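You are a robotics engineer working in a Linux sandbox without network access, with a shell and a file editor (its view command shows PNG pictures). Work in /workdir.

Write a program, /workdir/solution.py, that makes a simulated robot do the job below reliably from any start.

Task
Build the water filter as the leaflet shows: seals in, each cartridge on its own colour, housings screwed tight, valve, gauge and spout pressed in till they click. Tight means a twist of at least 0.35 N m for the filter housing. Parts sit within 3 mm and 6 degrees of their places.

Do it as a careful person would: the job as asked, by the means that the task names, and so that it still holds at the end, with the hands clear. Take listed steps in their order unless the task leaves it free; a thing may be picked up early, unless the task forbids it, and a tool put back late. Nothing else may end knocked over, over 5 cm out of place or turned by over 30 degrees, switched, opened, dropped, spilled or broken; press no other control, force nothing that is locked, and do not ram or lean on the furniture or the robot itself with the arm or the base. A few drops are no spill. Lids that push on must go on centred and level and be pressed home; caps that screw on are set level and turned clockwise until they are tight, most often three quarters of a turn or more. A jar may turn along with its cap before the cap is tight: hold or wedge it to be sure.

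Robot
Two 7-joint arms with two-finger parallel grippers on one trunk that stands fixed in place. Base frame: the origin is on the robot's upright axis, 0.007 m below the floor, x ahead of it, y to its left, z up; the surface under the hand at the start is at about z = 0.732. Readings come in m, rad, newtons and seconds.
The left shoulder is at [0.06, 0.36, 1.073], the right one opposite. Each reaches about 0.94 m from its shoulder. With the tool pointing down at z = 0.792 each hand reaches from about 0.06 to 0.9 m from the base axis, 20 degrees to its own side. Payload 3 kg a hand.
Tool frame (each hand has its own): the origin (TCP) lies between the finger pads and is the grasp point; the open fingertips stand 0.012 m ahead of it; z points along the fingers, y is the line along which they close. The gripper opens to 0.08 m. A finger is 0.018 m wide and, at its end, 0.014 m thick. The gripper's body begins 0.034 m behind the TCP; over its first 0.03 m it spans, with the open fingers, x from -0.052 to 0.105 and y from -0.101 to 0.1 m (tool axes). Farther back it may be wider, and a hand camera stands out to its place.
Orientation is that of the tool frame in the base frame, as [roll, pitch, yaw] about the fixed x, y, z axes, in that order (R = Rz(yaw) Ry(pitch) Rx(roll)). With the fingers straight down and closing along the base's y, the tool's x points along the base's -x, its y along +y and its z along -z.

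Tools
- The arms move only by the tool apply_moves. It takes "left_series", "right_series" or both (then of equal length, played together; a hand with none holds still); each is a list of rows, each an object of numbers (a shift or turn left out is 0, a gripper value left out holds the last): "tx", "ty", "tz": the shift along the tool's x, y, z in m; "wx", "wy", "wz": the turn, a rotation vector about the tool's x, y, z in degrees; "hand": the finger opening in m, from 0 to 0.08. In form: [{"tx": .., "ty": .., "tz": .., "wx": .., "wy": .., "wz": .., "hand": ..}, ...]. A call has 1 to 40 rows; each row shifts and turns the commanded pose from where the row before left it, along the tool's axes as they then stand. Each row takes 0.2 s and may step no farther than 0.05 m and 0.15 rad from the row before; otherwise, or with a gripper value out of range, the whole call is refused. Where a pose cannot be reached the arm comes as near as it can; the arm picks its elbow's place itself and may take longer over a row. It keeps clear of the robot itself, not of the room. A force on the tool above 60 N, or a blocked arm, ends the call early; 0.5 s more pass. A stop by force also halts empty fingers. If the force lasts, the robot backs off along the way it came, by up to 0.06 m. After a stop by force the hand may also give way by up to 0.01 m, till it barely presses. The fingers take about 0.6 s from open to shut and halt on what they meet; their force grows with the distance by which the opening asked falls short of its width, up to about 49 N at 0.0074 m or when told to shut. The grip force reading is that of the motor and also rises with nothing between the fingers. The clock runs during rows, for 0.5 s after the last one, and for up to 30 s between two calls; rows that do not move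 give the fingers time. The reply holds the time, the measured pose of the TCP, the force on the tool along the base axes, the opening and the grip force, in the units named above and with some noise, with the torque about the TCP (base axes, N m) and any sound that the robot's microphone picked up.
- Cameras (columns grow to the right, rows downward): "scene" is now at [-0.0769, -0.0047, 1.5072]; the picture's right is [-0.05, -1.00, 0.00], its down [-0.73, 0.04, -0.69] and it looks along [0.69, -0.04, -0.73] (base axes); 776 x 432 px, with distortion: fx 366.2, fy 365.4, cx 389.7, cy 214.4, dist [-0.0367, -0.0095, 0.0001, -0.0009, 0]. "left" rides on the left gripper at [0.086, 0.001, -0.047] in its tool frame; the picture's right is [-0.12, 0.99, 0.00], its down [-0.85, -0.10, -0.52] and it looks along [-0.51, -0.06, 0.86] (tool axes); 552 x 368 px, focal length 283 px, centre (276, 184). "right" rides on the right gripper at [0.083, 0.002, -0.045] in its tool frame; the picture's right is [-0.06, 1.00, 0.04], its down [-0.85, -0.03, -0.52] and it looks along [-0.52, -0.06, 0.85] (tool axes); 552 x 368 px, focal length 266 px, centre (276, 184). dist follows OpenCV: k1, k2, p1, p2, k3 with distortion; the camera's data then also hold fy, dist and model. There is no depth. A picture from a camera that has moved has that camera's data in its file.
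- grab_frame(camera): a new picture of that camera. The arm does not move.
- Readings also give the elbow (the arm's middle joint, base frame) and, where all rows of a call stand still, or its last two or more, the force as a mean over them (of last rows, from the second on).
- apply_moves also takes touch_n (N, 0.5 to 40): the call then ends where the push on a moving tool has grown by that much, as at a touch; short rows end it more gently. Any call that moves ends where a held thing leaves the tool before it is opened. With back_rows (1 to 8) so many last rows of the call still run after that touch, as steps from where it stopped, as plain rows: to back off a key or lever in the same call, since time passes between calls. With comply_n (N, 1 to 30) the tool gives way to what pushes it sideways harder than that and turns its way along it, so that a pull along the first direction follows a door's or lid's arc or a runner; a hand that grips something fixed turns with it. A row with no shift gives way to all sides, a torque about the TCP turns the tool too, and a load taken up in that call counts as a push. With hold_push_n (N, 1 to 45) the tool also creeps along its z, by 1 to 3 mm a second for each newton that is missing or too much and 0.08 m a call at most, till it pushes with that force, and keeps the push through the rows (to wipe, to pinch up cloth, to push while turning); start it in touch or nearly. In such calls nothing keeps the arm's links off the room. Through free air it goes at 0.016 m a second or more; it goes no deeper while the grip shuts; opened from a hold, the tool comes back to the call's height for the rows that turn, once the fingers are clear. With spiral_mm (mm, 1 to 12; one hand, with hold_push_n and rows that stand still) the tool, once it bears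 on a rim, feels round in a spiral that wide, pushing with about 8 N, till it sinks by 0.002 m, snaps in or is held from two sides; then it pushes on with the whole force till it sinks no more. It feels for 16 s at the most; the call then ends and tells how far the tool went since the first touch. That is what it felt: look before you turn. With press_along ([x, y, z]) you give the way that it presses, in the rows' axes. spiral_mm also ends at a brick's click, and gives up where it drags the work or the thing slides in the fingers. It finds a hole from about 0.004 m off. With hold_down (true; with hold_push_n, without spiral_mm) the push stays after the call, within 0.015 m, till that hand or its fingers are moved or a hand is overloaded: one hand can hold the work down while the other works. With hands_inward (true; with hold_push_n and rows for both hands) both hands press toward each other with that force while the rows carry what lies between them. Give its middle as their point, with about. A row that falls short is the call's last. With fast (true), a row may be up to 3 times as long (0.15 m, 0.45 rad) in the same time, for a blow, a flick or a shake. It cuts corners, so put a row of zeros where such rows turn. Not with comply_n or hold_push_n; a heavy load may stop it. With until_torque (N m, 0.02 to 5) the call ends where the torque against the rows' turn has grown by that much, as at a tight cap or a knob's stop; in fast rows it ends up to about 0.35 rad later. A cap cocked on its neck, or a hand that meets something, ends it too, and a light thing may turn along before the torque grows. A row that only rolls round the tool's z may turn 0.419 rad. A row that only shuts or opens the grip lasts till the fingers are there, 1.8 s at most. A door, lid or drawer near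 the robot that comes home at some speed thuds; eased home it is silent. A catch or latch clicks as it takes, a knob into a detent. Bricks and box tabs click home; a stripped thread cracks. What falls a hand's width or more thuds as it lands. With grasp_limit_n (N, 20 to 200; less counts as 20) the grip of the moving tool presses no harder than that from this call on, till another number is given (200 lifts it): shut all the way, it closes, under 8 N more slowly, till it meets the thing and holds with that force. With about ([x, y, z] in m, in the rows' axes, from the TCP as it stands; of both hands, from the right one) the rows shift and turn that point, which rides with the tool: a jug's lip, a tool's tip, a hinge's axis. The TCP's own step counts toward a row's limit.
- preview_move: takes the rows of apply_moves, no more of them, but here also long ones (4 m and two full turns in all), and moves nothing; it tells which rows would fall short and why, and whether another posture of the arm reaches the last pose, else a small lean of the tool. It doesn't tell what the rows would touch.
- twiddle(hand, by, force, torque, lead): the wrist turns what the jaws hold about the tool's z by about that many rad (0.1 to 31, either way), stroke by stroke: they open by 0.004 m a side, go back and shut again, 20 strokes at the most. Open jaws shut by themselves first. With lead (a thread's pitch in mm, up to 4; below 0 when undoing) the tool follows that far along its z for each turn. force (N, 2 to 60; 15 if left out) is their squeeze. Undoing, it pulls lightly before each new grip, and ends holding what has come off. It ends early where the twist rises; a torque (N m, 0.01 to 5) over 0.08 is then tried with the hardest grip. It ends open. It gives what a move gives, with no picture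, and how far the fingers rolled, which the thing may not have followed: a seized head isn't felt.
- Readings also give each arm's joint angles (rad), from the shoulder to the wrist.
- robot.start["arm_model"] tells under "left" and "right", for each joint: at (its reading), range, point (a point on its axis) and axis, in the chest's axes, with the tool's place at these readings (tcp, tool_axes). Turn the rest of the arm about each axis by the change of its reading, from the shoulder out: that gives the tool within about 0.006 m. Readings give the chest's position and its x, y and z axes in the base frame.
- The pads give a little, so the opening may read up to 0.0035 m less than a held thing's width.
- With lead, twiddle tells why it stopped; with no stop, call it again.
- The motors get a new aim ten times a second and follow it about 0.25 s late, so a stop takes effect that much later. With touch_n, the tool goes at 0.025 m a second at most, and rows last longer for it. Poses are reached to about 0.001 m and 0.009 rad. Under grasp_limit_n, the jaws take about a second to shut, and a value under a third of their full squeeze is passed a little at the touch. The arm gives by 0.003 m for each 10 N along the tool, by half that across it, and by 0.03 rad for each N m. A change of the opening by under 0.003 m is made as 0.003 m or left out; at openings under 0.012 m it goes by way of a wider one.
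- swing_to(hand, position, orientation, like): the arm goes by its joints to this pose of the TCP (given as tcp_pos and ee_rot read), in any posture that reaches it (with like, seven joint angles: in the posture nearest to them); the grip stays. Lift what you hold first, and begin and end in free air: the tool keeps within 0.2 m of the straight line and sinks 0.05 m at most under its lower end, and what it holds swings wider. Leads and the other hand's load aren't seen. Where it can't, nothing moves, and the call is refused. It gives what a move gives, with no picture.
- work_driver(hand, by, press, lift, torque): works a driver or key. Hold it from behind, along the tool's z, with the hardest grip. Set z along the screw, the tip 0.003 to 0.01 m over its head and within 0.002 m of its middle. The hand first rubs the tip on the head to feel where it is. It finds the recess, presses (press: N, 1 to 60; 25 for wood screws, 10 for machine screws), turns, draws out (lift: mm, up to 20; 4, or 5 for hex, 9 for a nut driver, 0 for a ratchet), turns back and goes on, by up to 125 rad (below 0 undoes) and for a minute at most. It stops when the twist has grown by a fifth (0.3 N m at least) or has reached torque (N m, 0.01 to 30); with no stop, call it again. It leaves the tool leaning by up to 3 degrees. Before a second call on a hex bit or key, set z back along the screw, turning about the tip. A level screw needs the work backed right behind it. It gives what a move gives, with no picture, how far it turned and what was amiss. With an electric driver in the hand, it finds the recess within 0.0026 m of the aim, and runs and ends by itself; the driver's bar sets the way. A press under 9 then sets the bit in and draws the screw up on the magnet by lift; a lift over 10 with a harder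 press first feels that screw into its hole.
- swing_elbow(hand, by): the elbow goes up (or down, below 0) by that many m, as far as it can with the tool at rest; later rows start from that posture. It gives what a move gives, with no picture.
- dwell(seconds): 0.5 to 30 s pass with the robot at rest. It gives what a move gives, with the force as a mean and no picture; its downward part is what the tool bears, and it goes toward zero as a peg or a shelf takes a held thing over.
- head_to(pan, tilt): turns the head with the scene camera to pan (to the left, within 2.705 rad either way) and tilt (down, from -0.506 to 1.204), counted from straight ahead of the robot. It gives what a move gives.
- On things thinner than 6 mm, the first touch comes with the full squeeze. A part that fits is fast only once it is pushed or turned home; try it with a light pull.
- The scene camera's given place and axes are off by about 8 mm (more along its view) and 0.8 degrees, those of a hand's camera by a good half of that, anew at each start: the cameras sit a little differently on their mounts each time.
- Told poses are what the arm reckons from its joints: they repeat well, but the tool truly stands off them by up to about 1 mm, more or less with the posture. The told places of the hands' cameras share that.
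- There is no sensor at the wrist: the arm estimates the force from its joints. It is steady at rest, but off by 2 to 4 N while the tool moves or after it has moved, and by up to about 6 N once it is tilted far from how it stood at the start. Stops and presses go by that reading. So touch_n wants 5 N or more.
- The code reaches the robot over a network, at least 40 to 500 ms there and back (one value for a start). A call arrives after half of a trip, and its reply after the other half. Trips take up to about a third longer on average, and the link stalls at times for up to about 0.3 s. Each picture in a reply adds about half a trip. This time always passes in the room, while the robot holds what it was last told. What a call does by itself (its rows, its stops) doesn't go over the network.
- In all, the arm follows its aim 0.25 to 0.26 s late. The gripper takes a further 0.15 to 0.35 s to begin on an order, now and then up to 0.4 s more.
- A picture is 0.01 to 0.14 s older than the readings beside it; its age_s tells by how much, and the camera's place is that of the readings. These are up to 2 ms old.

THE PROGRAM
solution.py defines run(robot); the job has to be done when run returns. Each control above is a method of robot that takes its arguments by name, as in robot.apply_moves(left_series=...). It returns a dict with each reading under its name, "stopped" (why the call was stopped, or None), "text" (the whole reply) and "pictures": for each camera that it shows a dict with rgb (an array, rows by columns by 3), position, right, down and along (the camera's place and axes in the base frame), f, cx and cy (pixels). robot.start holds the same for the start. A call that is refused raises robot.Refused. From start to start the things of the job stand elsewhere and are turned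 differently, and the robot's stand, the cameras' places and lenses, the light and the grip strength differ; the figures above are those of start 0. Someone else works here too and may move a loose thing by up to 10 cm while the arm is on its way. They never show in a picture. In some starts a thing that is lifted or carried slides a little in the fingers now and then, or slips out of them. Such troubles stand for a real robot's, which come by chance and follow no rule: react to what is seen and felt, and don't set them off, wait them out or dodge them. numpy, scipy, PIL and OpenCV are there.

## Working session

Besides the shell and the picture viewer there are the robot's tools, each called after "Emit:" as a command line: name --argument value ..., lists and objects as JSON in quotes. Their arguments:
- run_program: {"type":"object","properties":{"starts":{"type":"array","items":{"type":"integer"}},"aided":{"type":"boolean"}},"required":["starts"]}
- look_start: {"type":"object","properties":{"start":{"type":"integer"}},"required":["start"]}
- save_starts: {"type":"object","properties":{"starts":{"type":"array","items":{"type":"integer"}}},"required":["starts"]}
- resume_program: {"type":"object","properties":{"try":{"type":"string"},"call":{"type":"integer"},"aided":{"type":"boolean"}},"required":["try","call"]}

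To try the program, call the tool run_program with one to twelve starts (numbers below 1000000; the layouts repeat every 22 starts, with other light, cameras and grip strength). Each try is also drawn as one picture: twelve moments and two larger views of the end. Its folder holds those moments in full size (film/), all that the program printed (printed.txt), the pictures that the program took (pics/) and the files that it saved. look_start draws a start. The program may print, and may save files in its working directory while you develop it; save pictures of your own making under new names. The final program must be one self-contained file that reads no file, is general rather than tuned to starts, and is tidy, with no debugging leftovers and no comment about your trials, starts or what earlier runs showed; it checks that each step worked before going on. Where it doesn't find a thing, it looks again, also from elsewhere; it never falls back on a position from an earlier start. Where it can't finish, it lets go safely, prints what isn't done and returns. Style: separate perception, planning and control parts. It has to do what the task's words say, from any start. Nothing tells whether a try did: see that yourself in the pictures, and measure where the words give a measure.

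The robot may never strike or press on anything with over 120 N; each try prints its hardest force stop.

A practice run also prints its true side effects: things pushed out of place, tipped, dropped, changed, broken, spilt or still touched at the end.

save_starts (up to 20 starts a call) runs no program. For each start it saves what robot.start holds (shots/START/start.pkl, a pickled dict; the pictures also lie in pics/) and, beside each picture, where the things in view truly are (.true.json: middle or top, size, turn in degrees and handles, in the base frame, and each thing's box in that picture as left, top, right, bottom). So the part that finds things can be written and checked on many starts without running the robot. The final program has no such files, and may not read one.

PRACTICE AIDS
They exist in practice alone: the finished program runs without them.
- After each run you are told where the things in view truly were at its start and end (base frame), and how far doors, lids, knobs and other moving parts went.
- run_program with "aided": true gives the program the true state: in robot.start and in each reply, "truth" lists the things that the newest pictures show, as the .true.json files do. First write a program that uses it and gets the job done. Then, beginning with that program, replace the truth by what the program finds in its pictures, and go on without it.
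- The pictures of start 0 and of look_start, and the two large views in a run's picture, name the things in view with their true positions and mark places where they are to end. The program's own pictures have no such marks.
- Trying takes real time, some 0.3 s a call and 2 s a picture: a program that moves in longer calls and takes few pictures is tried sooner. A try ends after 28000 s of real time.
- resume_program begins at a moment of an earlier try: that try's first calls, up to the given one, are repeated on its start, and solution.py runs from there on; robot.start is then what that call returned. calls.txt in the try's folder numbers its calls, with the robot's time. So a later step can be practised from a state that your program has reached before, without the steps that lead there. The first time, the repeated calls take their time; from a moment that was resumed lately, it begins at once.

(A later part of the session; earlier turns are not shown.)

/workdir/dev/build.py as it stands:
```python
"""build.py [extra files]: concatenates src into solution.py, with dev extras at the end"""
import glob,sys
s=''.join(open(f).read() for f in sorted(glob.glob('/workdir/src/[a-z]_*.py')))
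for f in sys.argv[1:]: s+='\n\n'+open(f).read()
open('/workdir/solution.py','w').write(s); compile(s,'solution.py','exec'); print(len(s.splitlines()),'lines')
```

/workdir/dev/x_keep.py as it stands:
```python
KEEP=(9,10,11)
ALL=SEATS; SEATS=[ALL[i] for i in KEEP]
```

Emit:
run_program --starts '[110,111,90,113,114,115,116,120]' --aided true

```text
start 110: the program crashed; ended at 0 s after 0 calls; force stops 0; side effects: none; picture: runs/045_start110/film.png
truly, at the start (base frame, m): filter base middle [0.551, 0.109, 0.757], turned 156.0 degrees; red seal middle [0.815, 0.125, 0.748], turned 16.0 degrees; white sediment cartridge middle [0.809, 0.287, 0.782], turned -25.0 degrees; red seal middle [0.828, 0.041, 0.748], turned -172.0 degrees; black carbon cartridge middle [0.565, 0.253, 0.782], turned -127.0 degrees; red seal middle [0.839, -0.046, 0.748], turned 169.0 degrees; orange mineral cartridge middle [0.701, 0.247, 0.782], turned 111.0 degrees; filter housing middle [0.576, -0.221, 0.761], turned -19.0 degrees; filter housing middle [0.695, -0.127, 0.761], turned 43.0 degrees; filter housing middle [0.781, -0.416, 0.761], turned 54.0 degrees; inlet valve middle [0.678, -0.311, 0.74], turned -131.0 degrees; pressure gauge middle [0.496, -0.075, 0.745], turned 140.0 degrees; swan neck spout middle [0.787, -0.295, 0.815], turned -107.0 degrees; fittings block middle [0.729, -0.245, 0.743], turned -107.0 degrees; cardamom cup middle [0.647, 0.375, 0.749], turned 15.0 degrees; chilli cup middle [0.771, 0.37, 0.749], turned -45.0 degrees
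truly, at the end (base frame, m): filter base middle [0.551, 0.109, 0.757], turned 156.0 degrees; red seal middle [0.815, 0.125, 0.748], turned 16.0 degrees; white sediment cartridge middle [0.809, 0.287, 0.782], turned -25.0 degrees; red seal middle [0.828, 0.041, 0.748], turned -172.0 degrees; black carbon cartridge middle [0.565, 0.253, 0.782], turned -127.0 degrees; red seal middle [0.839, -0.046, 0.748], turned 169.0 degrees; orange mineral cartridge middle [0.701, 0.247, 0.782], turned 111.0 degrees; filter housing middle [0.576, -0.221, 0.761], turned -19.0 degrees; filter housing middle [0.695, -0.127, 0.761], turned 43.0 degrees; filter housing middle [0.781, -0.416, 0.761], turned 54.0 degrees; inlet valve middle [0.678, -0.311, 0.74], turned -131.0 degrees; pressure gauge middle [0.496, -0.075, 0.745], turned 140.0 degrees; swan neck spout middle [0.787, -0.295, 0.815], turned -107.0 degrees; fittings block middle [0.729, -0.245, 0.743], turned -107.0 degrees; cardamom cup middle [0.647, 0.375, 0.749], turned 15.0 degrees; chilli cup middle [0.771, 0.37, 0.749], turned -45.0 degrees
Traceback (most recent call last):
  File "solution.py", line 2916, in <module>
    ALL=SEATS; SEATS=[ALL[i] for i in KEEP]
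                      ~~~^^^
IndexError: list index out of range

start 111: the program crashed; ended at 0 s after 0 calls; force stops 0; side effects: none; picture: runs/045_start111/film.png
truly, at the start (base frame, m): filter base middle [0.54, 0.081, 0.742], turned 6.0 degrees; red seal middle [0.793, 0.174, 0.733], turned -174.0 degrees; white sediment cartridge middle [0.666, 0.291, 0.767], turned 157.0 degrees; red seal middle [0.78, 0.096, 0.733], turned 172.0 degrees; black carbon cartridge middle [0.724, 0.341, 0.767], turned -125.0 degrees; red seal middle [0.77, 0.002, 0.733], turned 179.0 degrees; orange mineral cartridge middle [0.735, -0.067, 0.767], turned 159.0 degrees; filter housing middle [0.479, -0.106, 0.745], turned 98.0 degrees; filter housing middle [0.44, -0.195, 0.745], turned 81.0 degrees; filter housing middle [0.433, 0.264, 0.781], turned -160.0 degrees; inlet valve middle [0.602, -0.246, 0.724], turned 102.0 degrees; pressure gauge middle [0.846, -0.183, 0.729], turned 101.0 degrees; swan neck spout middle [0.744, -0.263, 0.799], turned -109.0 degrees; fittings block middle [0.688, -0.211, 0.728], turned -109.0 degrees; cardamom cup middle [0.594, 0.433, 0.734], turned -30.0 degrees; chilli cup middle [0.716, 0.429, 0.734], turned -30.0 degrees
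truly, at the end (base frame, m): filter base middle [0.54, 0.081, 0.742], turned 6.0 degrees; red seal middle [0.793, 0.174, 0.733], turned -174.0 degrees; white sediment cartridge middle [0.666, 0.291, 0.767], turned 157.0 degrees; red seal middle [0.78, 0.096, 0.733], turned 172.0 degrees; black carbon cartridge middle [0.724, 0.341, 0.767], turned -125.0 degrees; red seal middle [0.77, 0.002, 0.733], turned 179.0 degrees; orange mineral cartridge middle [0.735, -0.067, 0.767], turned 159.0 degrees; filter housing middle [0.479, -0.106, 0.745], turned 98.0 degrees; filter housing middle [0.44, -0.195, 0.745], turned 81.0 degrees; filter housing middle [0.433, 0.264, 0.781], turned -160.0 degrees; inlet valve middle [0.602, -0.246, 0.724], turned 102.0 degrees; pressure gauge middle [0.846, -0.183, 0.729], turned 101.0 degrees; swan neck spout middle [0.744, -0.263, 0.799], turned -109.0 degrees; fittings block middle [0.688, -0.211, 0.728], turned -109.0 degrees; cardamom cup middle [0.594, 0.433, 0.734], turned -30.0 degrees; chilli cup middle [0.716, 0.429, 0.734], turned -30.0 degrees
Traceback (most recent call last):
  File "solution.py", line 2916, in <module>
    ALL=SEATS; SEATS=[ALL[i] for i in KEEP]
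                      ~~~^^^
IndexError: list index out of range

start 90: the program crashed; ended at 0 s after 0 calls; force stops 0; side effects: none; picture: runs/045_start90/film.png
truly, at the start (base frame, m): filter base middle [0.569, 0.208, 0.759], turned -119.0 degrees; red seal middle [0.791, 0.283, 0.75], turned 154.0 degrees; white sediment cartridge middle [0.55, 0.43, 0.784], turned -177.0 degrees; red seal middle [0.766, 0.195, 0.75], turned -4.0 degrees; black carbon cartridge middle [0.724, 0.386, 0.784], turned -147.0 degrees; red seal middle [0.747, 0.113, 0.75], turned -21.0 degrees; orange mineral cartridge middle [0.809, 0.368, 0.784], turned -50.0 degrees; filter housing middle [0.48, 0.008, 0.762], turned -79.0 degrees; filter housing middle [0.544, -0.178, 0.762], turned 3.0 degrees; filter housing middle [0.758, -0.184, 0.762], turned 58.0 degrees; inlet valve middle [0.751, -0.061, 0.744], turned 68.0 degrees; pressure gauge middle [0.744, 0.008, 0.751], turned -131.0 degrees; swan neck spout middle [0.825, -0.148, 0.817], turned -97.0 degrees; fittings block middle [0.759, -0.109, 0.745], turned -97.0 degrees; cardamom cup middle [0.636, 0.513, 0.751], turned 12.0 degrees
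truly, at the end (base frame, m): filter base middle [0.569, 0.208, 0.759], turned -119.0 degrees; red seal middle [0.791, 0.283, 0.75], turned 154.0 degrees; white sediment cartridge middle [0.55, 0.43, 0.784], turned -177.0 degrees; red seal middle [0.766, 0.195, 0.75], turned -4.0 degrees; black carbon cartridge middle [0.724, 0.386, 0.784], turned -147.0 degrees; red seal middle [0.747, 0.113, 0.75], turned -21.0 degrees; orange mineral cartridge middle [0.809, 0.368, 0.784], turned -50.0 degrees; filter housing middle [0.48, 0.008, 0.762], turned -79.0 degrees; filter housing middle [0.544, -0.178, 0.762], turned 3.0 degrees; filter housing middle [0.758, -0.184, 0.762], turned 58.0 degrees; inlet valve middle [0.751, -0.061, 0.744], turned 68.0 degrees; pressure gauge middle [0.744, 0.008, 0.751], turned -131.0 degrees; swan neck spout middle [0.825, -0.148, 0.817], turned -97.0 degrees; fittings block middle [0.759, -0.109, 0.745], turned -97.0 degrees; cardamom cup middle [0.636, 0.513, 0.751], turned 12.0 degrees
Traceback (most recent call last):
  File "solution.py", line 2916, in <module>
    ALL=SEATS; SEATS=[ALL[i] for i in KEEP]
                      ~~~^^^
IndexError: list index out of range

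start 113: the program crashed; ended at 0 s after 0 calls; force stops 0; side effects: none; picture: runs/045_start113/film.png
truly, at the start (base frame, m): filter base middle [0.525, -0.204, 0.757], turned 174.0 degrees; red seal middle [0.806, -0.085, 0.748], turned -17.0 degrees; white sediment cartridge middle [0.71, 0.026, 0.782], turned -141.0 degrees; red seal middle [0.78, -0.167, 0.748], turned -17.0 degrees; black carbon cartridge middle [0.85, -0.011, 0.782], turned 67.0 degrees; red seal middle [0.755, -0.249, 0.748], turned -17.0 degrees; orange mineral cartridge middle [0.607, -0.323, 0.782], turned -133.0 degrees; filter housing middle [0.64, -0.001, 0.796], turned 147.0 degrees; filter housing middle [0.797, -0.525, 0.76], turned -29.0 degrees; filter housing middle [0.725, -0.386, 0.76], turned -130.0 degrees; inlet valve middle [0.61, -0.561, 0.74], turned -94.0 degrees; pressure gauge middle [0.458, -0.363, 0.745], turned -2.0 degrees; swan neck spout middle [0.694, -0.532, 0.815], turned -113.0 degrees; cardamom cup middle [0.708, 0.108, 0.749], turned -34.0 degrees; seal rest middle [0.78, -0.167, 0.739], turned -107.0 degrees; chilli cup middle [0.782, 0.116, 0.749], turned -66.0 degrees
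truly, at the end (base frame, m): filter base middle [0.525, -0.204, 0.757], turned 174.0 degrees; red seal middle [0.806, -0.085, 0.748], turned -17.0 degrees; white sediment cartridge middle [0.71, 0.026, 0.782], turned -141.0 degrees; red seal middle [0.78, -0.167, 0.748], turned -17.0 degrees; black carbon cartridge middle [0.85, -0.011, 0.782], turned 67.0 degrees; red seal middle [0.755, -0.249, 0.748], turned -17.0 degrees; orange mineral cartridge middle [0.607, -0.323, 0.782], turned -133.0 degrees; filter housing middle [0.64, -0.001, 0.796], turned 147.0 degrees; filter housing middle [0.797, -0.525, 0.76], turned -29.0 degrees; filter housing middle [0.725, -0.386, 0.76], turned -130.0 degrees; inlet valve middle [0.61, -0.561, 0.74], turned -94.0 degrees; pressure gauge middle [0.458, -0.363, 0.745], turned -2.0 degrees; swan neck spout middle [0.694, -0.532, 0.815], turned -113.0 degrees; cardamom cup middle [0.708, 0.108, 0.749], turned -34.0 degrees; seal rest middle [0.78, -0.167, 0.739], turned -107.0 degrees; chilli cup middle [0.782, 0.116, 0.749], turned -66.0 degrees
Traceback (most recent call last):
  File "solution.py", line 2916, in <module>
    ALL=SEATS; SEATS=[ALL[i] for i in KEEP]
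                      ~~~^^^
IndexError: list index out of range

start 114: the program crashed; ended at 0 s after 0 calls; force stops 0; side effects: none; picture: runs/045_start114/film.png
truly, at the start (base frame, m): filter base middle [0.664, -0.159, 0.756], turned -89.0 degrees; red seal middle [0.827, -0.073, 0.747], turned -168.0 degrees; white sediment cartridge middle [0.817, 0.044, 0.781], turned 112.0 degrees; red seal middle [0.815, -0.159, 0.747], turned -1.0 degrees; black carbon cartridge middle [0.721, 0.055, 0.781], turned 33.0 degrees; red seal middle [0.811, -0.243, 0.747], turned 10.0 degrees; orange mineral cartridge middle [0.542, -0.037, 0.781], turned 24.0 degrees; filter housing middle [0.463, -0.413, 0.76], turned -4.0 degrees; filter housing middle [0.762, -0.369, 0.76], turned -107.0 degrees; filter housing middle [0.571, -0.337, 0.76], turned 44.0 degrees; inlet valve middle [0.689, -0.451, 0.739], turned -96.0 degrees; pressure gauge middle [0.507, -0.525, 0.749], turned -114.0 degrees; swan neck spout middle [0.778, -0.575, 0.814], turned -103.0 degrees; fittings block middle [0.717, -0.529, 0.742], turned -103.0 degrees; cardamom cup middle [0.699, 0.193, 0.748], turned 38.0 degrees; chilli cup middle [0.812, 0.127, 0.748], turned -12.0 degrees
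truly, at the end (base frame, m): filter base middle [0.664, -0.159, 0.756], turned -89.0 degrees; red seal middle [0.827, -0.073, 0.747], turned -168.0 degrees; white sediment cartridge middle [0.817, 0.044, 0.781], turned 112.0 degrees; red seal middle [0.815, -0.159, 0.747], turned -1.0 degrees; black carbon cartridge middle [0.721, 0.055, 0.781], turned 33.0 degrees; red seal middle [0.811, -0.243, 0.747], turned 10.0 degrees; orange mineral cartridge middle [0.542, -0.037, 0.781], turned 24.0 degrees; filter housing middle [0.463, -0.413, 0.76], turned -4.0 degrees; filter housing middle [0.762, -0.369, 0.76], turned -107.0 degrees; filter housing middle [0.571, -0.337, 0.76], turned 44.0 degrees; inlet valve middle [0.689, -0.451, 0.739], turned -96.0 degrees; pressure gauge middle [0.507, -0.525, 0.749], turned -114.0 degrees; swan neck spout middle [0.778, -0.575, 0.814], turned -103.0 degrees; fittings block middle [0.717, -0.529, 0.742], turned -103.0 degrees; cardamom cup middle [0.699, 0.193, 0.748], turned 38.0 degrees; chilli cup middle [0.812, 0.127, 0.748], turned -12.0 degrees
Traceback (most recent call last):
  File "solution.py", line 2916, in <module>
    ALL=SEATS; SEATS=[ALL[i] for i in KEEP]
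                      ~~~^^^
IndexError: list index out of range

start 115: the program crashed; ended at 0 s after 0 calls; force stops 0; side effects: none; picture: runs/045_start115/film.png
truly, at the start (base frame, m): filter base middle [0.561, 0.062, 0.756], turned -170.0 degrees; red seal middle [0.737, 0.138, 0.747], turned 30.0 degrees; white sediment cartridge middle [0.78, 0.203, 0.781], turned -83.0 degrees; red seal middle [0.779, 0.065, 0.747], turned -174.0 degrees; black carbon cartridge middle [0.59, 0.218, 0.781], turned 123.0 degrees; red seal middle [0.807, -0.013, 0.747], turned -158.0 degrees; orange mineral cartridge middle [0.712, 0.23, 0.781], turned -135.0 degrees; filter housing middle [0.492, -0.086, 0.76], turned 124.0 degrees; filter housing middle [0.627, -0.221, 0.76], turned 88.0 degrees; filter housing middle [0.841, -0.17, 0.76], turned -164.0 degrees; inlet valve middle [0.766, -0.406, 0.739], turned 26.0 degrees; pressure gauge middle [0.687, -0.116, 0.749], turned 50.0 degrees; swan neck spout middle [0.838, -0.324, 0.814], turned -81.0 degrees; chilli cup middle [0.687, 0.339, 0.748], turned -29.0 degrees; cardamom cup middle [0.546, 0.311, 0.748], turned -23.0 degrees; turmeric cup middle [0.803, 0.316, 0.748], turned -139.0 degrees
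truly, at the end (base frame, m): filter base middle [0.561, 0.062, 0.756], turned -170.0 degrees; red seal middle [0.737, 0.138, 0.747], turned 30.0 degrees; white sediment cartridge middle [0.78, 0.203, 0.781], turned -83.0 degrees; red seal middle [0.779, 0.065, 0.747], turned -174.0 degrees; black carbon cartridge middle [0.59, 0.218, 0.781], turned 123.0 degrees; red seal middle [0.807, -0.013, 0.747], turned -158.0 degrees; orange mineral cartridge middle [0.712, 0.23, 0.781], turned -135.0 degrees; filter housing middle [0.492, -0.086, 0.76], turned 124.0 degrees; filter housing middle [0.627, -0.221, 0.76], turned 88.0 degrees; filter housing middle [0.841, -0.17, 0.76], turned -164.0 degrees; inlet valve middle [0.766, -0.406, 0.739], turned 26.0 degrees; pressure gauge middle [0.687, -0.116, 0.749], turned 50.0 degrees; swan neck spout middle [0.838, -0.324, 0.814], turned -81.0 degrees; chilli cup middle [0.687, 0.339, 0.748], turned -29.0 degrees; cardamom cup middle [0.546, 0.311, 0.748], turned -23.0 degrees; turmeric cup middle [0.803, 0.316, 0.748], turned -139.0 degrees
Traceback (most recent call last):
  File "solution.py", line 2916, in <module>
    ALL=SEATS; SEATS=[ALL[i] for i in KEEP]
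                      ~~~^^^
IndexError: list index out of range

start 116: the program crashed; ended at 0 s after 0 calls; force stops 0; side effects: none; picture: runs/045_start116/film.png
truly, at the start (base frame, m): filter base middle [0.626, -0.111, 0.743], turned -108.0 degrees; red seal middle [0.776, -0.044, 0.734], turned -35.0 degrees; white sediment cartridge middle [0.697, 0.056, 0.768], turned 111.0 degrees; red seal middle [0.747, -0.122, 0.734], turned -28.0 degrees; black carbon cartridge middle [0.44, 0.007, 0.768], turned -37.0 degrees; red seal middle [0.716, -0.204, 0.734], turned 145.0 degrees; orange mineral cartridge middle [0.554, 0.138, 0.768], turned -153.0 degrees; filter housing middle [0.393, -0.31, 0.746], turned -90.0 degrees; filter housing middle [0.455, -0.171, 0.746], turned 5.0 degrees; filter housing middle [0.583, -0.555, 0.746], turned -104.0 degrees; inlet valve middle [0.66, -0.316, 0.726], turned -96.0 degrees; pressure gauge middle [0.563, -0.308, 0.735], turned 9.0 degrees; swan neck spout middle [0.745, -0.441, 0.801], turned -94.0 degrees; fittings block middle [0.677, -0.406, 0.729], turned -94.0 degrees; cardamom cup middle [0.673, 0.175, 0.735], turned -42.0 degrees; dried ginger cup middle [0.596, 0.365, 0.735], turned 140.0 degrees
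truly, at the end (base frame, m): filter base middle [0.626, -0.111, 0.743], turned -108.0 degrees; red seal middle [0.776, -0.044, 0.734], turned -35.0 degrees; white sediment cartridge middle [0.697, 0.056, 0.768], turned 111.0 degrees; red seal middle [0.747, -0.122, 0.734], turned -28.0 degrees; black carbon cartridge middle [0.44, 0.007, 0.768], turned -37.0 degrees; red seal middle [0.716, -0.204, 0.734], turned 145.0 degrees; orange mineral cartridge middle [0.554, 0.138, 0.768], turned -153.0 degrees; filter housing middle [0.393, -0.31, 0.746], turned -90.0 degrees; filter housing middle [0.455, -0.171, 0.746], turned 5.0 degrees; filter housing middle [0.583, -0.555, 0.746], turned -104.0 degrees; inlet valve middle [0.66, -0.316, 0.726], turned -96.0 degrees; pressure gauge middle [0.563, -0.308, 0.735], turned 9.0 degrees; swan neck spout middle [0.745, -0.441, 0.801], turned -94.0 degrees; fittings block middle [0.677, -0.406, 0.729], turned -94.0 degrees; cardamom cup middle [0.673, 0.175, 0.735], turned -42.0 degrees; dried ginger cup middle [0.596, 0.365, 0.735], turned 140.0 degrees
Traceback (most recent call last):
  File "solution.py", line 2916, in <module>
    ALL=SEATS; SEATS=[ALL[i] for i in KEEP]
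                      ~~~^^^
IndexError: list index out of range

start 120: the program crashed; ended at 0 s after 0 calls; force stops 0; side effects: none; picture: runs/045_start120/film.png
truly, at the start (base frame, m): filter base middle [0.588, 0.013, 0.742], turned -14.0 degrees; red seal middle [0.77, 0.212, 0.733], turned -155.0 degrees; white sediment cartridge middle [0.536, 0.223, 0.767], turned 165.0 degrees; red seal middle [0.773, 0.124, 0.733], turned -152.0 degrees; black carbon cartridge middle [0.858, -0.146, 0.767], turned 41.0 degrees; red seal middle [0.786, 0.039, 0.733], turned -11.0 degrees; orange mineral cartridge middle [0.7, 0.267, 0.767], turned 149.0 degrees; filter housing middle [0.776, -0.13, 0.746], turned -9.0 degrees; filter housing middle [0.949, -0.208, 0.746], turned -105.0 degrees; filter housing middle [0.697, 0.155, 0.781], turned 175.0 degrees; inlet valve middle [0.711, -0.23, 0.725], turned 166.0 degrees; pressure gauge middle [0.639, -0.155, 0.73], turned 174.0 degrees; swan neck spout middle [0.834, -0.305, 0.8], turned -74.0 degrees; cardamom cup middle [0.619, 0.353, 0.734], turned 11.0 degrees; mustard seed cup middle [0.64, 0.432, 0.734], turned -87.0 degrees; chilli cup middle [0.744, 0.356, 0.734], turned -29.0 degrees
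truly, at the end (base frame, m): filter base middle [0.588, 0.013, 0.742], turned -14.0 degrees; red seal middle [0.77, 0.212, 0.733], turned -155.0 degrees; white sediment cartridge middle [0.536, 0.223, 0.767], turned 165.0 degrees; red seal middle [0.773, 0.124, 0.733], turned -152.0 degrees; black carbon cartridge middle [0.858, -0.146, 0.767], turned 41.0 degrees; red seal middle [0.786, 0.039, 0.733], turned -11.0 degrees; orange mineral cartridge middle [0.7, 0.267, 0.767], turned 149.0 degrees; filter housing middle [0.776, -0.13, 0.746], turned -9.0 degrees; filter housing middle [0.949, -0.208, 0.746], turned -105.0 degrees; filter housing middle [0.697, 0.155, 0.781], turned 175.0 degrees; inlet valve middle [0.711, -0.23, 0.725], turned 166.0 degrees; pressure gauge middle [0.639, -0.155, 0.73], turned 174.0 degrees; swan neck spout middle [0.834, -0.305, 0.8], turned -74.0 degrees; cardamom cup middle [0.619, 0.353, 0.734], turned 11.0 degrees; mustard seed cup middle [0.64, 0.432, 0.734], turned -87.0 degrees; chilli cup middle [0.744, 0.356, 0.734], turned -29.0 degrees
Traceback (most recent call last):
  File "solution.py", line 2916, in <module>
    ALL=SEATS; SEATS=[ALL[i] for i in KEEP]
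                      ~~~^^^
IndexError: list index out of range
```

```bash
cd /workdir && echo "KEEP=(9,10,11)" > dev/x_keep.py && cat dev/x_short.py dev/x_drop.py && python dev/build.py dev/x_rec.py dev/x_keep.py dev/x_short.py dev/x_drop.py && python -c "import runpy; runpy.run_path('solution.py')" && wc -l solution.py src/*
```

```text
ALL=SEATS; SEATS=[ALL[i] for i in KEEP]
def _fake(s,b,r):
    for i in (6,7,8):
        if i not in KEEP: t=Thing(HOUSING,ALL[i].frame(s.world.base,ALL[i].home)); s.world.things.append(t); s.world.mount(t)
_fill=Builder.fill
def fill(s,seat):
    if seat is [x for x in SEATS if x.kind in FITTINGS][0] and not hasattr(s,'faked'): s.faked=1; _fake(s,0,0)
    return _fill(s,seat)
Builder.fill=fill
_choose=Builder.choose; _forced={}
def choose(s,seat,rel_):
    thing,hold,detour=_choose(s,seat,rel_)
    n=_forced.get(seat,0)
    if n<2 and seat.kind is not SPOUT and (seat.kind is not GAUGE or thing.pose[2,2]>-.5):
        _forced[seat]=n+1
        if seat.kind is GAUGE and n==0:
            h=s.tactician.taking(thing).best([0 if g.tilt>115*DEG else np.inf for g in GAUGE.grasps])
            if h:
                s.take(thing,h); R=GAUGE.rests; GAUGE.rests=[R[2]]*2
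                l=s.tactician.unloading(thing,h.hand,h.grasp); GAUGE.rests=R
                log('   forced leaving',l.frame[2,:3]); s.set_down(l); raise Failure('forced face down')
        s.take(thing,hold); s.let_go(hold.hand)
        raise Failure('forced drop')
    return thing,hold,detour
Builder.choose=choose
2941 lines
   2941 solution.py
      0 src/__pycache__
    325 src/a_geom.py
    127 src/b_models.py
    288 src/c_things.py
     78 src/f_world.py
    390 src/g_views.py
    236 src/h_search.py
    246 src/m_planning.py
    256 src/n_moves.py
    153 src/t_rig.py
    360 src/u_scout.py
    390 src/v_skills.py
   5790 totalwc: src/__pycache__: Is a directory
```

Emit:
run_program --starts '[110,111,90,113,114,115,116,120]' --aided true

```text
start 110: the program ran to its end; ended at 1778 s after 696 calls; force stops 0; side effects: none; picture: runs/046_start110/film.png
truly, at the start (base frame, m): filter base middle [0.551, 0.109, 0.757], turned 156.0 degrees; red seal middle [0.815, 0.125, 0.748], turned 16.0 degrees; white sediment cartridge middle [0.809, 0.287, 0.782], turned -25.0 degrees; red seal middle [0.828, 0.041, 0.748], turned -172.0 degrees; black carbon cartridge middle [0.565, 0.253, 0.782], turned -127.0 degrees; red seal middle [0.839, -0.046, 0.748], turned 169.0 degrees; orange mineral cartridge middle [0.701, 0.247, 0.782], turned 111.0 degrees; filter housing middle [0.576, -0.221, 0.761], turned -19.0 degrees; filter housing middle [0.695, -0.127, 0.761], turned 43.0 degrees; filter housing middle [0.781, -0.416, 0.761], turned 54.0 degrees; inlet valve middle [0.678, -0.311, 0.74], turned -131.0 degrees; pressure gauge middle [0.496, -0.075, 0.745], turned 140.0 degrees; swan neck spout middle [0.787, -0.295, 0.815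], turned -107.0 degrees; fittings block middle [0.729, -0.245, 0.743], turned -107.0 degrees; cardamom cup middle [0.647, 0.375, 0.749], turned 15.0 degrees; chilli cup middle [0.771, 0.37, 0.749], turned -45.0 degrees
truly, at the end (base frame, m): filter base middle [0.507, 0.062, 0.757], turned 142.0 degrees; red seal middle [0.815, 0.125, 0.748], turned 16.0 degrees; white sediment cartridge middle [0.809, 0.287, 0.782], turned -25.0 degrees; red seal middle [0.828, 0.041, 0.748], turned -172.0 degrees; black carbon cartridge middle [0.565, 0.253, 0.782], turned -127.0 degrees; red seal middle [0.839, -0.046, 0.748], turned 169.0 degrees; orange mineral cartridge middle [0.701, 0.247, 0.782], turned 111.0 degrees; filter housing middle [0.576, -0.221, 0.761], turned -19.0 degrees; filter housing middle [0.695, -0.127, 0.761], turned 43.0 degrees; filter housing middle [0.781, -0.416, 0.761], turned 54.0 degrees; inlet valve middle [0.63, 0.02, 0.787], turned 141.0 degrees; pressure gauge middle [0.568, 0.07, 0.782], turned 143.0 degrees; swan neck spout middle [0.422, 0.185, 0.838], turned 142.0 degrees
90 valve: the valve is not where it was
177 valve: forced drop
299 valve: the valve is not properly between the fingers
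381 gauge: the gauge slipped out of the fingers
446 gauge: forced drop
696 The water filter is built.
696 real 4296 cpu 809 mem 644

start 111: the program ran to its end; ended at 1379 s after 478 calls; force stops 0; side effects: none; picture: runs/046_start111/film.png
truly, at the start (base frame, m): filter base middle [0.54, 0.081, 0.742], turned 6.0 degrees; red seal middle [0.793, 0.174, 0.733], turned -174.0 degrees; white sediment cartridge middle [0.666, 0.291, 0.767], turned 157.0 degrees; red seal middle [0.78, 0.096, 0.733], turned 172.0 degrees; black carbon cartridge middle [0.724, 0.341, 0.767], turned -125.0 degrees; red seal middle [0.77, 0.002, 0.733], turned 179.0 degrees; orange mineral cartridge middle [0.735, -0.067, 0.767], turned 159.0 degrees; filter housing middle [0.479, -0.106, 0.745], turned 98.0 degrees; filter housing middle [0.44, -0.195, 0.745], turned 81.0 degrees; filter housing middle [0.433, 0.264, 0.781], turned -160.0 degrees; inlet valve middle [0.602, -0.246, 0.724], turned 102.0 degrees; pressure gauge middle [0.846, -0.183, 0.729], turned 101.0 degrees; swan neck spout middle [0.744, -0.263, 0.799], turned -109.0 degrees; fittings block middle [0.688, -0.211, 0.728], turned -109.0 degrees; cardamom cup middle [0.594, 0.433, 0.734], turned -30.0 degrees; chilli cup middle [0.716, 0.429, 0.734], turned -30.0 degrees
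truly, at the end (base frame, m): filter base middle [0.54, 0.081, 0.742], turned 6.0 degrees; red seal middle [0.793, 0.174, 0.733], turned -174.0 degrees; white sediment cartridge middle [0.666, 0.291, 0.767], turned 157.0 degrees; red seal middle [0.78, 0.096, 0.733], turned 172.0 degrees; black carbon cartridge middle [0.724, 0.341, 0.767], turned -125.0 degrees; red seal middle [0.77, 0.002, 0.733], turned 179.0 degrees; orange mineral cartridge middle [0.735, -0.067, 0.767], turned 159.0 degrees; filter housing middle [0.479, -0.106, 0.745], turned 98.0 degrees; filter housing middle [0.44, -0.195, 0.745], turned 81.0 degrees; filter housing middle [0.433, 0.264, 0.781], turned -160.0 degrees; inlet valve middle [0.524, -0.181, 0.724], turned 24.0 degrees; pressure gauge middle [0.845, -0.183, 0.73], turned 101.0 degrees; swan neck spout middle [0.687, 0.053, 0.824], turned 7.0 degrees
67 valve: forced drop
171 valve: no valve can be taken as it lies
222 valve: no valve can be taken as it lies
273 valve: no valve can be taken as it lies
324 valve: no valve can be taken as it lies
375 valve: no valve can be taken as it lies
426 valve: no valve can be taken as it lies
477 valve: no valve can be taken as it lies
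477 Stopped: the valve could not be fitted.
478 Not done: valve, gauge, spout.
478 real 5764 cpu 1778 mem 657

start 90: the program ran to its end; ended at 1267 s after 458 calls; force stops 0; side effects: none; picture: runs/046_start90/film.png
truly, at the start (base frame, m): filter base middle [0.569, 0.208, 0.759], turned -119.0 degrees; red seal middle [0.791, 0.283, 0.75], turned 154.0 degrees; white sediment cartridge middle [0.55, 0.43, 0.784], turned -177.0 degrees; red seal middle [0.766, 0.195, 0.75], turned -4.0 degrees; black carbon cartridge middle [0.724, 0.386, 0.784], turned -147.0 degrees; red seal middle [0.747, 0.113, 0.75], turned -21.0 degrees; orange mineral cartridge middle [0.809, 0.368, 0.784], turned -50.0 degrees; filter housing middle [0.48, 0.008, 0.762], turned -79.0 degrees; filter housing middle [0.544, -0.178, 0.762], turned 3.0 degrees; filter housing middle [0.758, -0.184, 0.762], turned 58.0 degrees; inlet valve middle [0.751, -0.061, 0.744], turned 68.0 degrees; pressure gauge middle [0.744, 0.008, 0.751], turned -131.0 degrees; swan neck spout middle [0.825, -0.148, 0.817], turned -97.0 degrees; fittings block middle [0.759, -0.109, 0.745], turned -97.0 degrees; cardamom cup middle [0.636, 0.513, 0.751], turned 12.0 degrees
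truly, at the end (base frame, m): filter base middle [0.537, 0.203, 0.759], turned -105.0 degrees; red seal middle [0.791, 0.283, 0.75], turned 154.0 degrees; white sediment cartridge middle [0.55, 0.43, 0.784], turned -177.0 degrees; red seal middle [0.766, 0.195, 0.75], turned -4.0 degrees; black carbon cartridge middle [0.724, 0.386, 0.784], turned -147.0 degrees; red seal middle [0.747, 0.113, 0.75], turned -21.0 degrees; orange mineral cartridge middle [0.809, 0.368, 0.784], turned -50.0 degrees; filter housing middle [0.48, 0.008, 0.762], turned -79.0 degrees; filter housing middle [0.544, -0.178, 0.762], turned 3.0 degrees; filter housing middle [0.758, -0.184, 0.762], turned 58.0 degrees; inlet valve middle [0.526, 0.318, 0.79], turned 107.0 degrees; pressure gauge middle [0.744, 0.008, 0.751], turned -131.0 degrees; swan neck spout middle [0.457, 0.077, 0.841], turned -105.0 degrees
149 valve: no valve can be taken as it lies
201 valve: forced drop
252 valve: forced drop
324 valve: no hand can turn the valve
357 valve: no hand can turn the valve
389 valve: no hand can turn the valve
423 valve: no hand can turn the valve
456 valve: no hand can turn the valve
456 Stopped: the valve could not be fitted.
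458 Not done: valve, gauge, spout.
458 real 5388 cpu 1490 mem 639

start 113: the program ran to its end; ended at 1351 s after 542 calls; force stops 0; side effects: none; picture: runs/046_start113/film.png
truly, at the start (base frame, m): filter base middle [0.525, -0.204, 0.757], turned 174.0 degrees; red seal middle [0.806, -0.085, 0.748], turned -17.0 degrees; white sediment cartridge middle [0.71, 0.026, 0.782], turned -141.0 degrees; red seal middle [0.78, -0.167, 0.748], turned -17.0 degrees; black carbon cartridge middle [0.85, -0.011, 0.782], turned 67.0 degrees; red seal middle [0.755, -0.249, 0.748], turned -17.0 degrees; orange mineral cartridge middle [0.607, -0.323, 0.782], turned -133.0 degrees; filter housing middle [0.64, -0.001, 0.796], turned 147.0 degrees; filter housing middle [0.797, -0.525, 0.76], turned -29.0 degrees; filter housing middle [0.725, -0.386, 0.76], turned -130.0 degrees; inlet valve middle [0.61, -0.561, 0.74], turned -94.0 degrees; pressure gauge middle [0.458, -0.363, 0.745], turned -2.0 degrees; swan neck spout middle [0.694, -0.532, 0.815], turned -113.0 degrees; cardamom cup middle [0.708, 0.108, 0.749], turned -34.0 degrees; seal rest middle [0.78, -0.167, 0.739], turned -107.0 degrees; chilli cup middle [0.782, 0.116, 0.749], turned -66.0 degrees
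truly, at the end (base frame, m): filter base middle [0.45, -0.211, 0.757], turned -157.0 degrees; red seal middle [0.848, -0.098, 0.734], turned 13.0 degrees; white sediment cartridge middle [0.71, 0.026, 0.782], turned -141.0 degrees; red seal middle [0.781, -0.167, 0.748], turned -17.0 degrees; black carbon cartridge middle [0.85, -0.011, 0.782], turned 67.0 degrees; red seal middle [0.755, -0.249, 0.748], turned -17.0 degrees; orange mineral cartridge middle [0.607, -0.323, 0.782], turned -133.0 degrees; filter housing middle [0.713, -0.029, 0.761], turned 69.0 degrees; filter housing middle [0.797, -0.525, 0.76], turned -29.0 degrees; filter housing middle [0.725, -0.386, 0.76], turned -130.0 degrees; inlet valve middle [0.547, -0.124, 0.786], turned -158.0 degrees; pressure gauge middle [0.473, -0.154, 0.782], turned -157.0 degrees; swan neck spout middle [0.302, -0.225, 0.838], turned -158.0 degrees
93 valve: forced drop
197 valve: forced drop
337 gauge: forced drop
389 gauge: forced drop
542 The water filter is built.
542 real 4914 cpu 1212 mem 647

start 114: the program ran to its end; ended at 1683 s after 611 calls; force stops 0; side effects: none; picture: runs/046_start114/film.png
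truly, at the start (base frame, m): filter base middle [0.664, -0.159, 0.756], turned -89.0 degrees; red seal middle [0.827, -0.073, 0.747], turned -168.0 degrees; white sediment cartridge middle [0.817, 0.044, 0.781], turned 112.0 degrees; red seal middle [0.815, -0.159, 0.747], turned -1.0 degrees; black carbon cartridge middle [0.721, 0.055, 0.781], turned 33.0 degrees; red seal middle [0.811, -0.243, 0.747], turned 10.0 degrees; orange mineral cartridge middle [0.542, -0.037, 0.781], turned 24.0 degrees; filter housing middle [0.463, -0.413, 0.76], turned -4.0 degrees; filter housing middle [0.762, -0.369, 0.76], turned -107.0 degrees; filter housing middle [0.571, -0.337, 0.76], turned 44.0 degrees; inlet valve middle [0.689, -0.451, 0.739], turned -96.0 degrees; pressure gauge middle [0.507, -0.525, 0.749], turned -114.0 degrees; swan neck spout middle [0.778, -0.575, 0.814], turned -103.0 degrees; fittings block middle [0.717, -0.529, 0.742], turned -103.0 degrees; cardamom cup middle [0.699, 0.193, 0.748], turned 38.0 degrees; chilli cup middle [0.812, 0.127, 0.748], turned -12.0 degrees
truly, at the end (base frame, m): filter base middle [0.631, -0.092, 0.756], turned -110.0 degrees; red seal middle [0.827, -0.073, 0.747], turned -168.0 degrees; white sediment cartridge middle [0.817, 0.044, 0.781], turned 112.0 degrees; red seal middle [0.815, -0.159, 0.747], turned -1.0 degrees; black carbon cartridge middle [0.721, 0.055, 0.781], turned 33.0 degrees; red seal middle [0.811, -0.243, 0.747], turned 10.0 degrees; orange mineral cartridge middle [0.542, -0.037, 0.781], turned 24.0 degrees; filter housing middle [0.463, -0.413, 0.76], turned -4.0 degrees; filter housing middle [0.749, -0.366, 0.76], turned -107.0 degrees; filter housing middle [0.571, -0.337, 0.76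], turned 44.0 degrees; inlet valve middle [0.561, -0.453, 0.739], turned 118.0 degrees; pressure gauge middle [0.507, -0.525, 0.749], turned -114.0 degrees; swan neck spout middle [0.541, -0.212, 0.839], turned -111.0 degrees
141 valve: no valve can be taken as it lies
193 valve: forced drop
244 valve: forced drop
293 valve: no valve can be taken as it lies
402 valve: the valve cannot be got into a useful hold
510 valve: the valve cannot be got into a useful hold
556 valve: the valve is not where it was
610 valve: no valve can be taken as it lies
610 Stopped: the valve could not be fitted.
611 Not done: valve, gauge, spout.
611 real 6284 cpu 1940 mem 643

start 115: the program ran to its end; ended at 2227 s after 874 calls; force stops 0; side effects: none; picture: runs/046_start115/film.png
truly, at the start (base frame, m): filter base middle [0.561, 0.062, 0.756], turned -170.0 degrees; red seal middle [0.737, 0.138, 0.747], turned 30.0 degrees; white sediment cartridge middle [0.78, 0.203, 0.781], turned -83.0 degrees; red seal middle [0.779, 0.065, 0.747], turned -174.0 degrees; black carbon cartridge middle [0.59, 0.218, 0.781], turned 123.0 degrees; red seal middle [0.807, -0.013, 0.747], turned -158.0 degrees; orange mineral cartridge middle [0.712, 0.23, 0.781], turned -135.0 degrees; filter housing middle [0.492, -0.086, 0.76], turned 124.0 degrees; filter housing middle [0.627, -0.221, 0.76], turned 88.0 degrees; filter housing middle [0.841, -0.17, 0.76], turned -164.0 degrees; inlet valve middle [0.766, -0.406, 0.739], turned 26.0 degrees; pressure gauge middle [0.687, -0.116, 0.749], turned 50.0 degrees; swan neck spout middle [0.838, -0.324, 0.814], turned -81.0 degrees; chilli cup middle [0.687, 0.339, 0.748], turned -29.0 degrees; cardamom cup middle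 [0.546, 0.311, 0.748], turned -23.0 degrees; turmeric cup middle [0.803, 0.316, 0.748], turned -139.0 degrees
truly, at the end (base frame, m): filter base middle [0.502, 0.121, 0.756], turned 144.0 degrees; red seal middle [0.737, 0.138, 0.747], turned 30.0 degrees; white sediment cartridge middle [0.78, 0.203, 0.781], turned -83.0 degrees; red seal middle [0.779, 0.065, 0.747], turned -174.0 degrees; black carbon cartridge middle [0.59, 0.218, 0.781], turned 123.0 degrees; red seal middle [0.807, -0.013, 0.747], turned -158.0 degrees; orange mineral cartridge middle [0.712, 0.23, 0.781], turned -135.0 degrees; filter housing middle [0.492, -0.086, 0.76], turned 124.0 degrees; filter housing middle [0.627, -0.221, 0.76], turned 88.0 degrees; filter housing middle [0.841, -0.17, 0.76], turned -164.0 degrees; inlet valve middle [0.686, 0.022, 0.739], turned -85.0 degrees; pressure gauge middle [0.687, -0.116, 0.749], turned 50.0 degrees; swan neck spout middle [0.839, -0.324, 0.814], turned -81.0 degrees
95 valve: forced drop
179 valve: forced drop
329 valve: the valve cannot be got into a useful hold
466 valve: the valve cannot be got into a useful hold
568 valve: the valve cannot be got into a useful hold
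670 valve: the valve cannot be got into a useful hold
771 valve: the valve cannot be got into a useful hold
872 valve: the valve cannot be got into a useful hold
872 Stopped: the valve could not be fitted.
874 Not done: valve, gauge, spout.
874 real 6255 cpu 1558 mem 639

start 116: the program ran to its end; ended at 2445 s after 864 calls; force stops 0; side effects: none; picture: runs/046_start116/film.png
truly, at the start (base frame, m): filter base middle [0.626, -0.111, 0.743], turned -108.0 degrees; red seal middle [0.776, -0.044, 0.734], turned -35.0 degrees; white sediment cartridge middle [0.697, 0.056, 0.768], turned 111.0 degrees; red seal middle [0.747, -0.122, 0.734], turned -28.0 degrees; black carbon cartridge middle [0.44, 0.007, 0.768], turned -37.0 degrees; red seal middle [0.716, -0.204, 0.734], turned 145.0 degrees; orange mineral cartridge middle [0.554, 0.138, 0.768], turned -153.0 degrees; filter housing middle [0.393, -0.31, 0.746], turned -90.0 degrees; filter housing middle [0.455, -0.171, 0.746], turned 5.0 degrees; filter housing middle [0.583, -0.555, 0.746], turned -104.0 degrees; inlet valve middle [0.66, -0.316, 0.726], turned -96.0 degrees; pressure gauge middle [0.563, -0.308, 0.735], turned 9.0 degrees; swan neck spout middle [0.745, -0.441, 0.801], turned -94.0 degrees; fittings block middle [0.677, -0.406, 0.729], turned -94.0 degrees; cardamom cup middle [0.673, 0.175, 0.735], turned -42.0 degrees; dried ginger cup middle [0.596, 0.365, 0.735], turned 140.0 degrees
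truly, at the end (base frame, m): filter base middle [0.629, -0.144, 0.743], turned -110.0 degrees; red seal middle [0.776, -0.044, 0.734], turned -35.0 degrees; white sediment cartridge middle [0.697, 0.056, 0.768], turned 111.0 degrees; red seal middle [0.747, -0.122, 0.734], turned -28.0 degrees; black carbon cartridge middle [0.44, 0.007, 0.768], turned -37.0 degrees; red seal middle [0.716, -0.204, 0.734], turned 145.0 degrees; orange mineral cartridge middle [0.554, 0.138, 0.768], turned -153.0 degrees; filter housing middle [0.393, -0.31, 0.746], turned -90.0 degrees; filter housing middle [0.455, -0.171, 0.746], turned 5.0 degrees; filter housing middle [0.583, -0.555, 0.746], turned -104.0 degrees; inlet valve middle [0.465, -0.45, 0.726], turned 58.0 degrees; pressure gauge middle [0.563, -0.308, 0.735], turned 9.0 degrees; swan neck spout middle [0.745, -0.441, 0.801], turned -94.0 degrees
100 valve: forced drop
164 valve: forced drop
281 valve: the valve cannot be got into a useful hold
416 valve: the valve cannot be got into a useful hold
529 valve: the valve cannot be got into a useful hold
642 valve: the valve cannot be got into a useful hold
756 valve: the valve cannot be got into a useful hold
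863 valve: the valve cannot be got into a useful hold
863 Stopped: the valve could not be fitted.
864 Not done: valve, gauge, spout.
864 real 6914 cpu 2097 mem 654

start 120: the program ran to its end; ended at 1336 s after 513 calls; force stops 0; side effects: none; picture: runs/046_start120/film.png
truly, at the start (base frame, m): filter base middle [0.588, 0.013, 0.742], turned -14.0 degrees; red seal middle [0.77, 0.212, 0.733], turned -155.0 degrees; white sediment cartridge middle [0.536, 0.223, 0.767], turned 165.0 degrees; red seal middle [0.773, 0.124, 0.733], turned -152.0 degrees; black carbon cartridge middle [0.858, -0.146, 0.767], turned 41.0 degrees; red seal middle [0.786, 0.039, 0.733], turned -11.0 degrees; orange mineral cartridge middle [0.7, 0.267, 0.767], turned 149.0 degrees; filter housing middle [0.776, -0.13, 0.746], turned -9.0 degrees; filter housing middle [0.949, -0.208, 0.746], turned -105.0 degrees; filter housing middle [0.697, 0.155, 0.781], turned 175.0 degrees; inlet valve middle [0.711, -0.23, 0.725], turned 166.0 degrees; pressure gauge middle [0.639, -0.155, 0.73], turned 174.0 degrees; swan neck spout middle [0.834, -0.305, 0.8], turned -74.0 degrees; cardamom cup middle [0.619, 0.353, 0.734], turned 11.0 degrees; mustard seed cup middle [0.64, 0.432, 0.734], turned -87.0 degrees; chilli cup middle [0.744, 0.356, 0.734], turned -29.0 degrees
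truly, at the end (base frame, m): filter base middle [0.588, 0.013, 0.742], turned -14.0 degrees; red seal middle [0.77, 0.212, 0.733], turned -155.0 degrees; white sediment cartridge middle [0.536, 0.223, 0.767], turned 165.0 degrees; red seal middle [0.773, 0.124, 0.733], turned -152.0 degrees; black carbon cartridge middle [0.858, -0.146, 0.767], turned 41.0 degrees; red seal middle [0.786, 0.039, 0.733], turned -11.0 degrees; orange mineral cartridge middle [0.7, 0.267, 0.767], turned 149.0 degrees; filter housing middle [0.776, -0.13, 0.746], turned -9.0 degrees; filter housing middle [0.949, -0.208, 0.746], turned -105.0 degrees; filter housing middle [0.697, 0.155, 0.781], turned 175.0 degrees; inlet valve middle [0.459, -0.001, 0.772], turned -14.0 degrees; pressure gauge middle [0.536, -0.02, 0.767], turned -14.0 degrees; swan neck spout middle [0.716, -0.064, 0.823], turned -15.0 degrees
66 valve: forced drop
124 valve: forced drop
308 gauge: forced face down
383 gauge: forced drop
513 The water filter is built.
513 real 4247 cpu 933 mem 659
```

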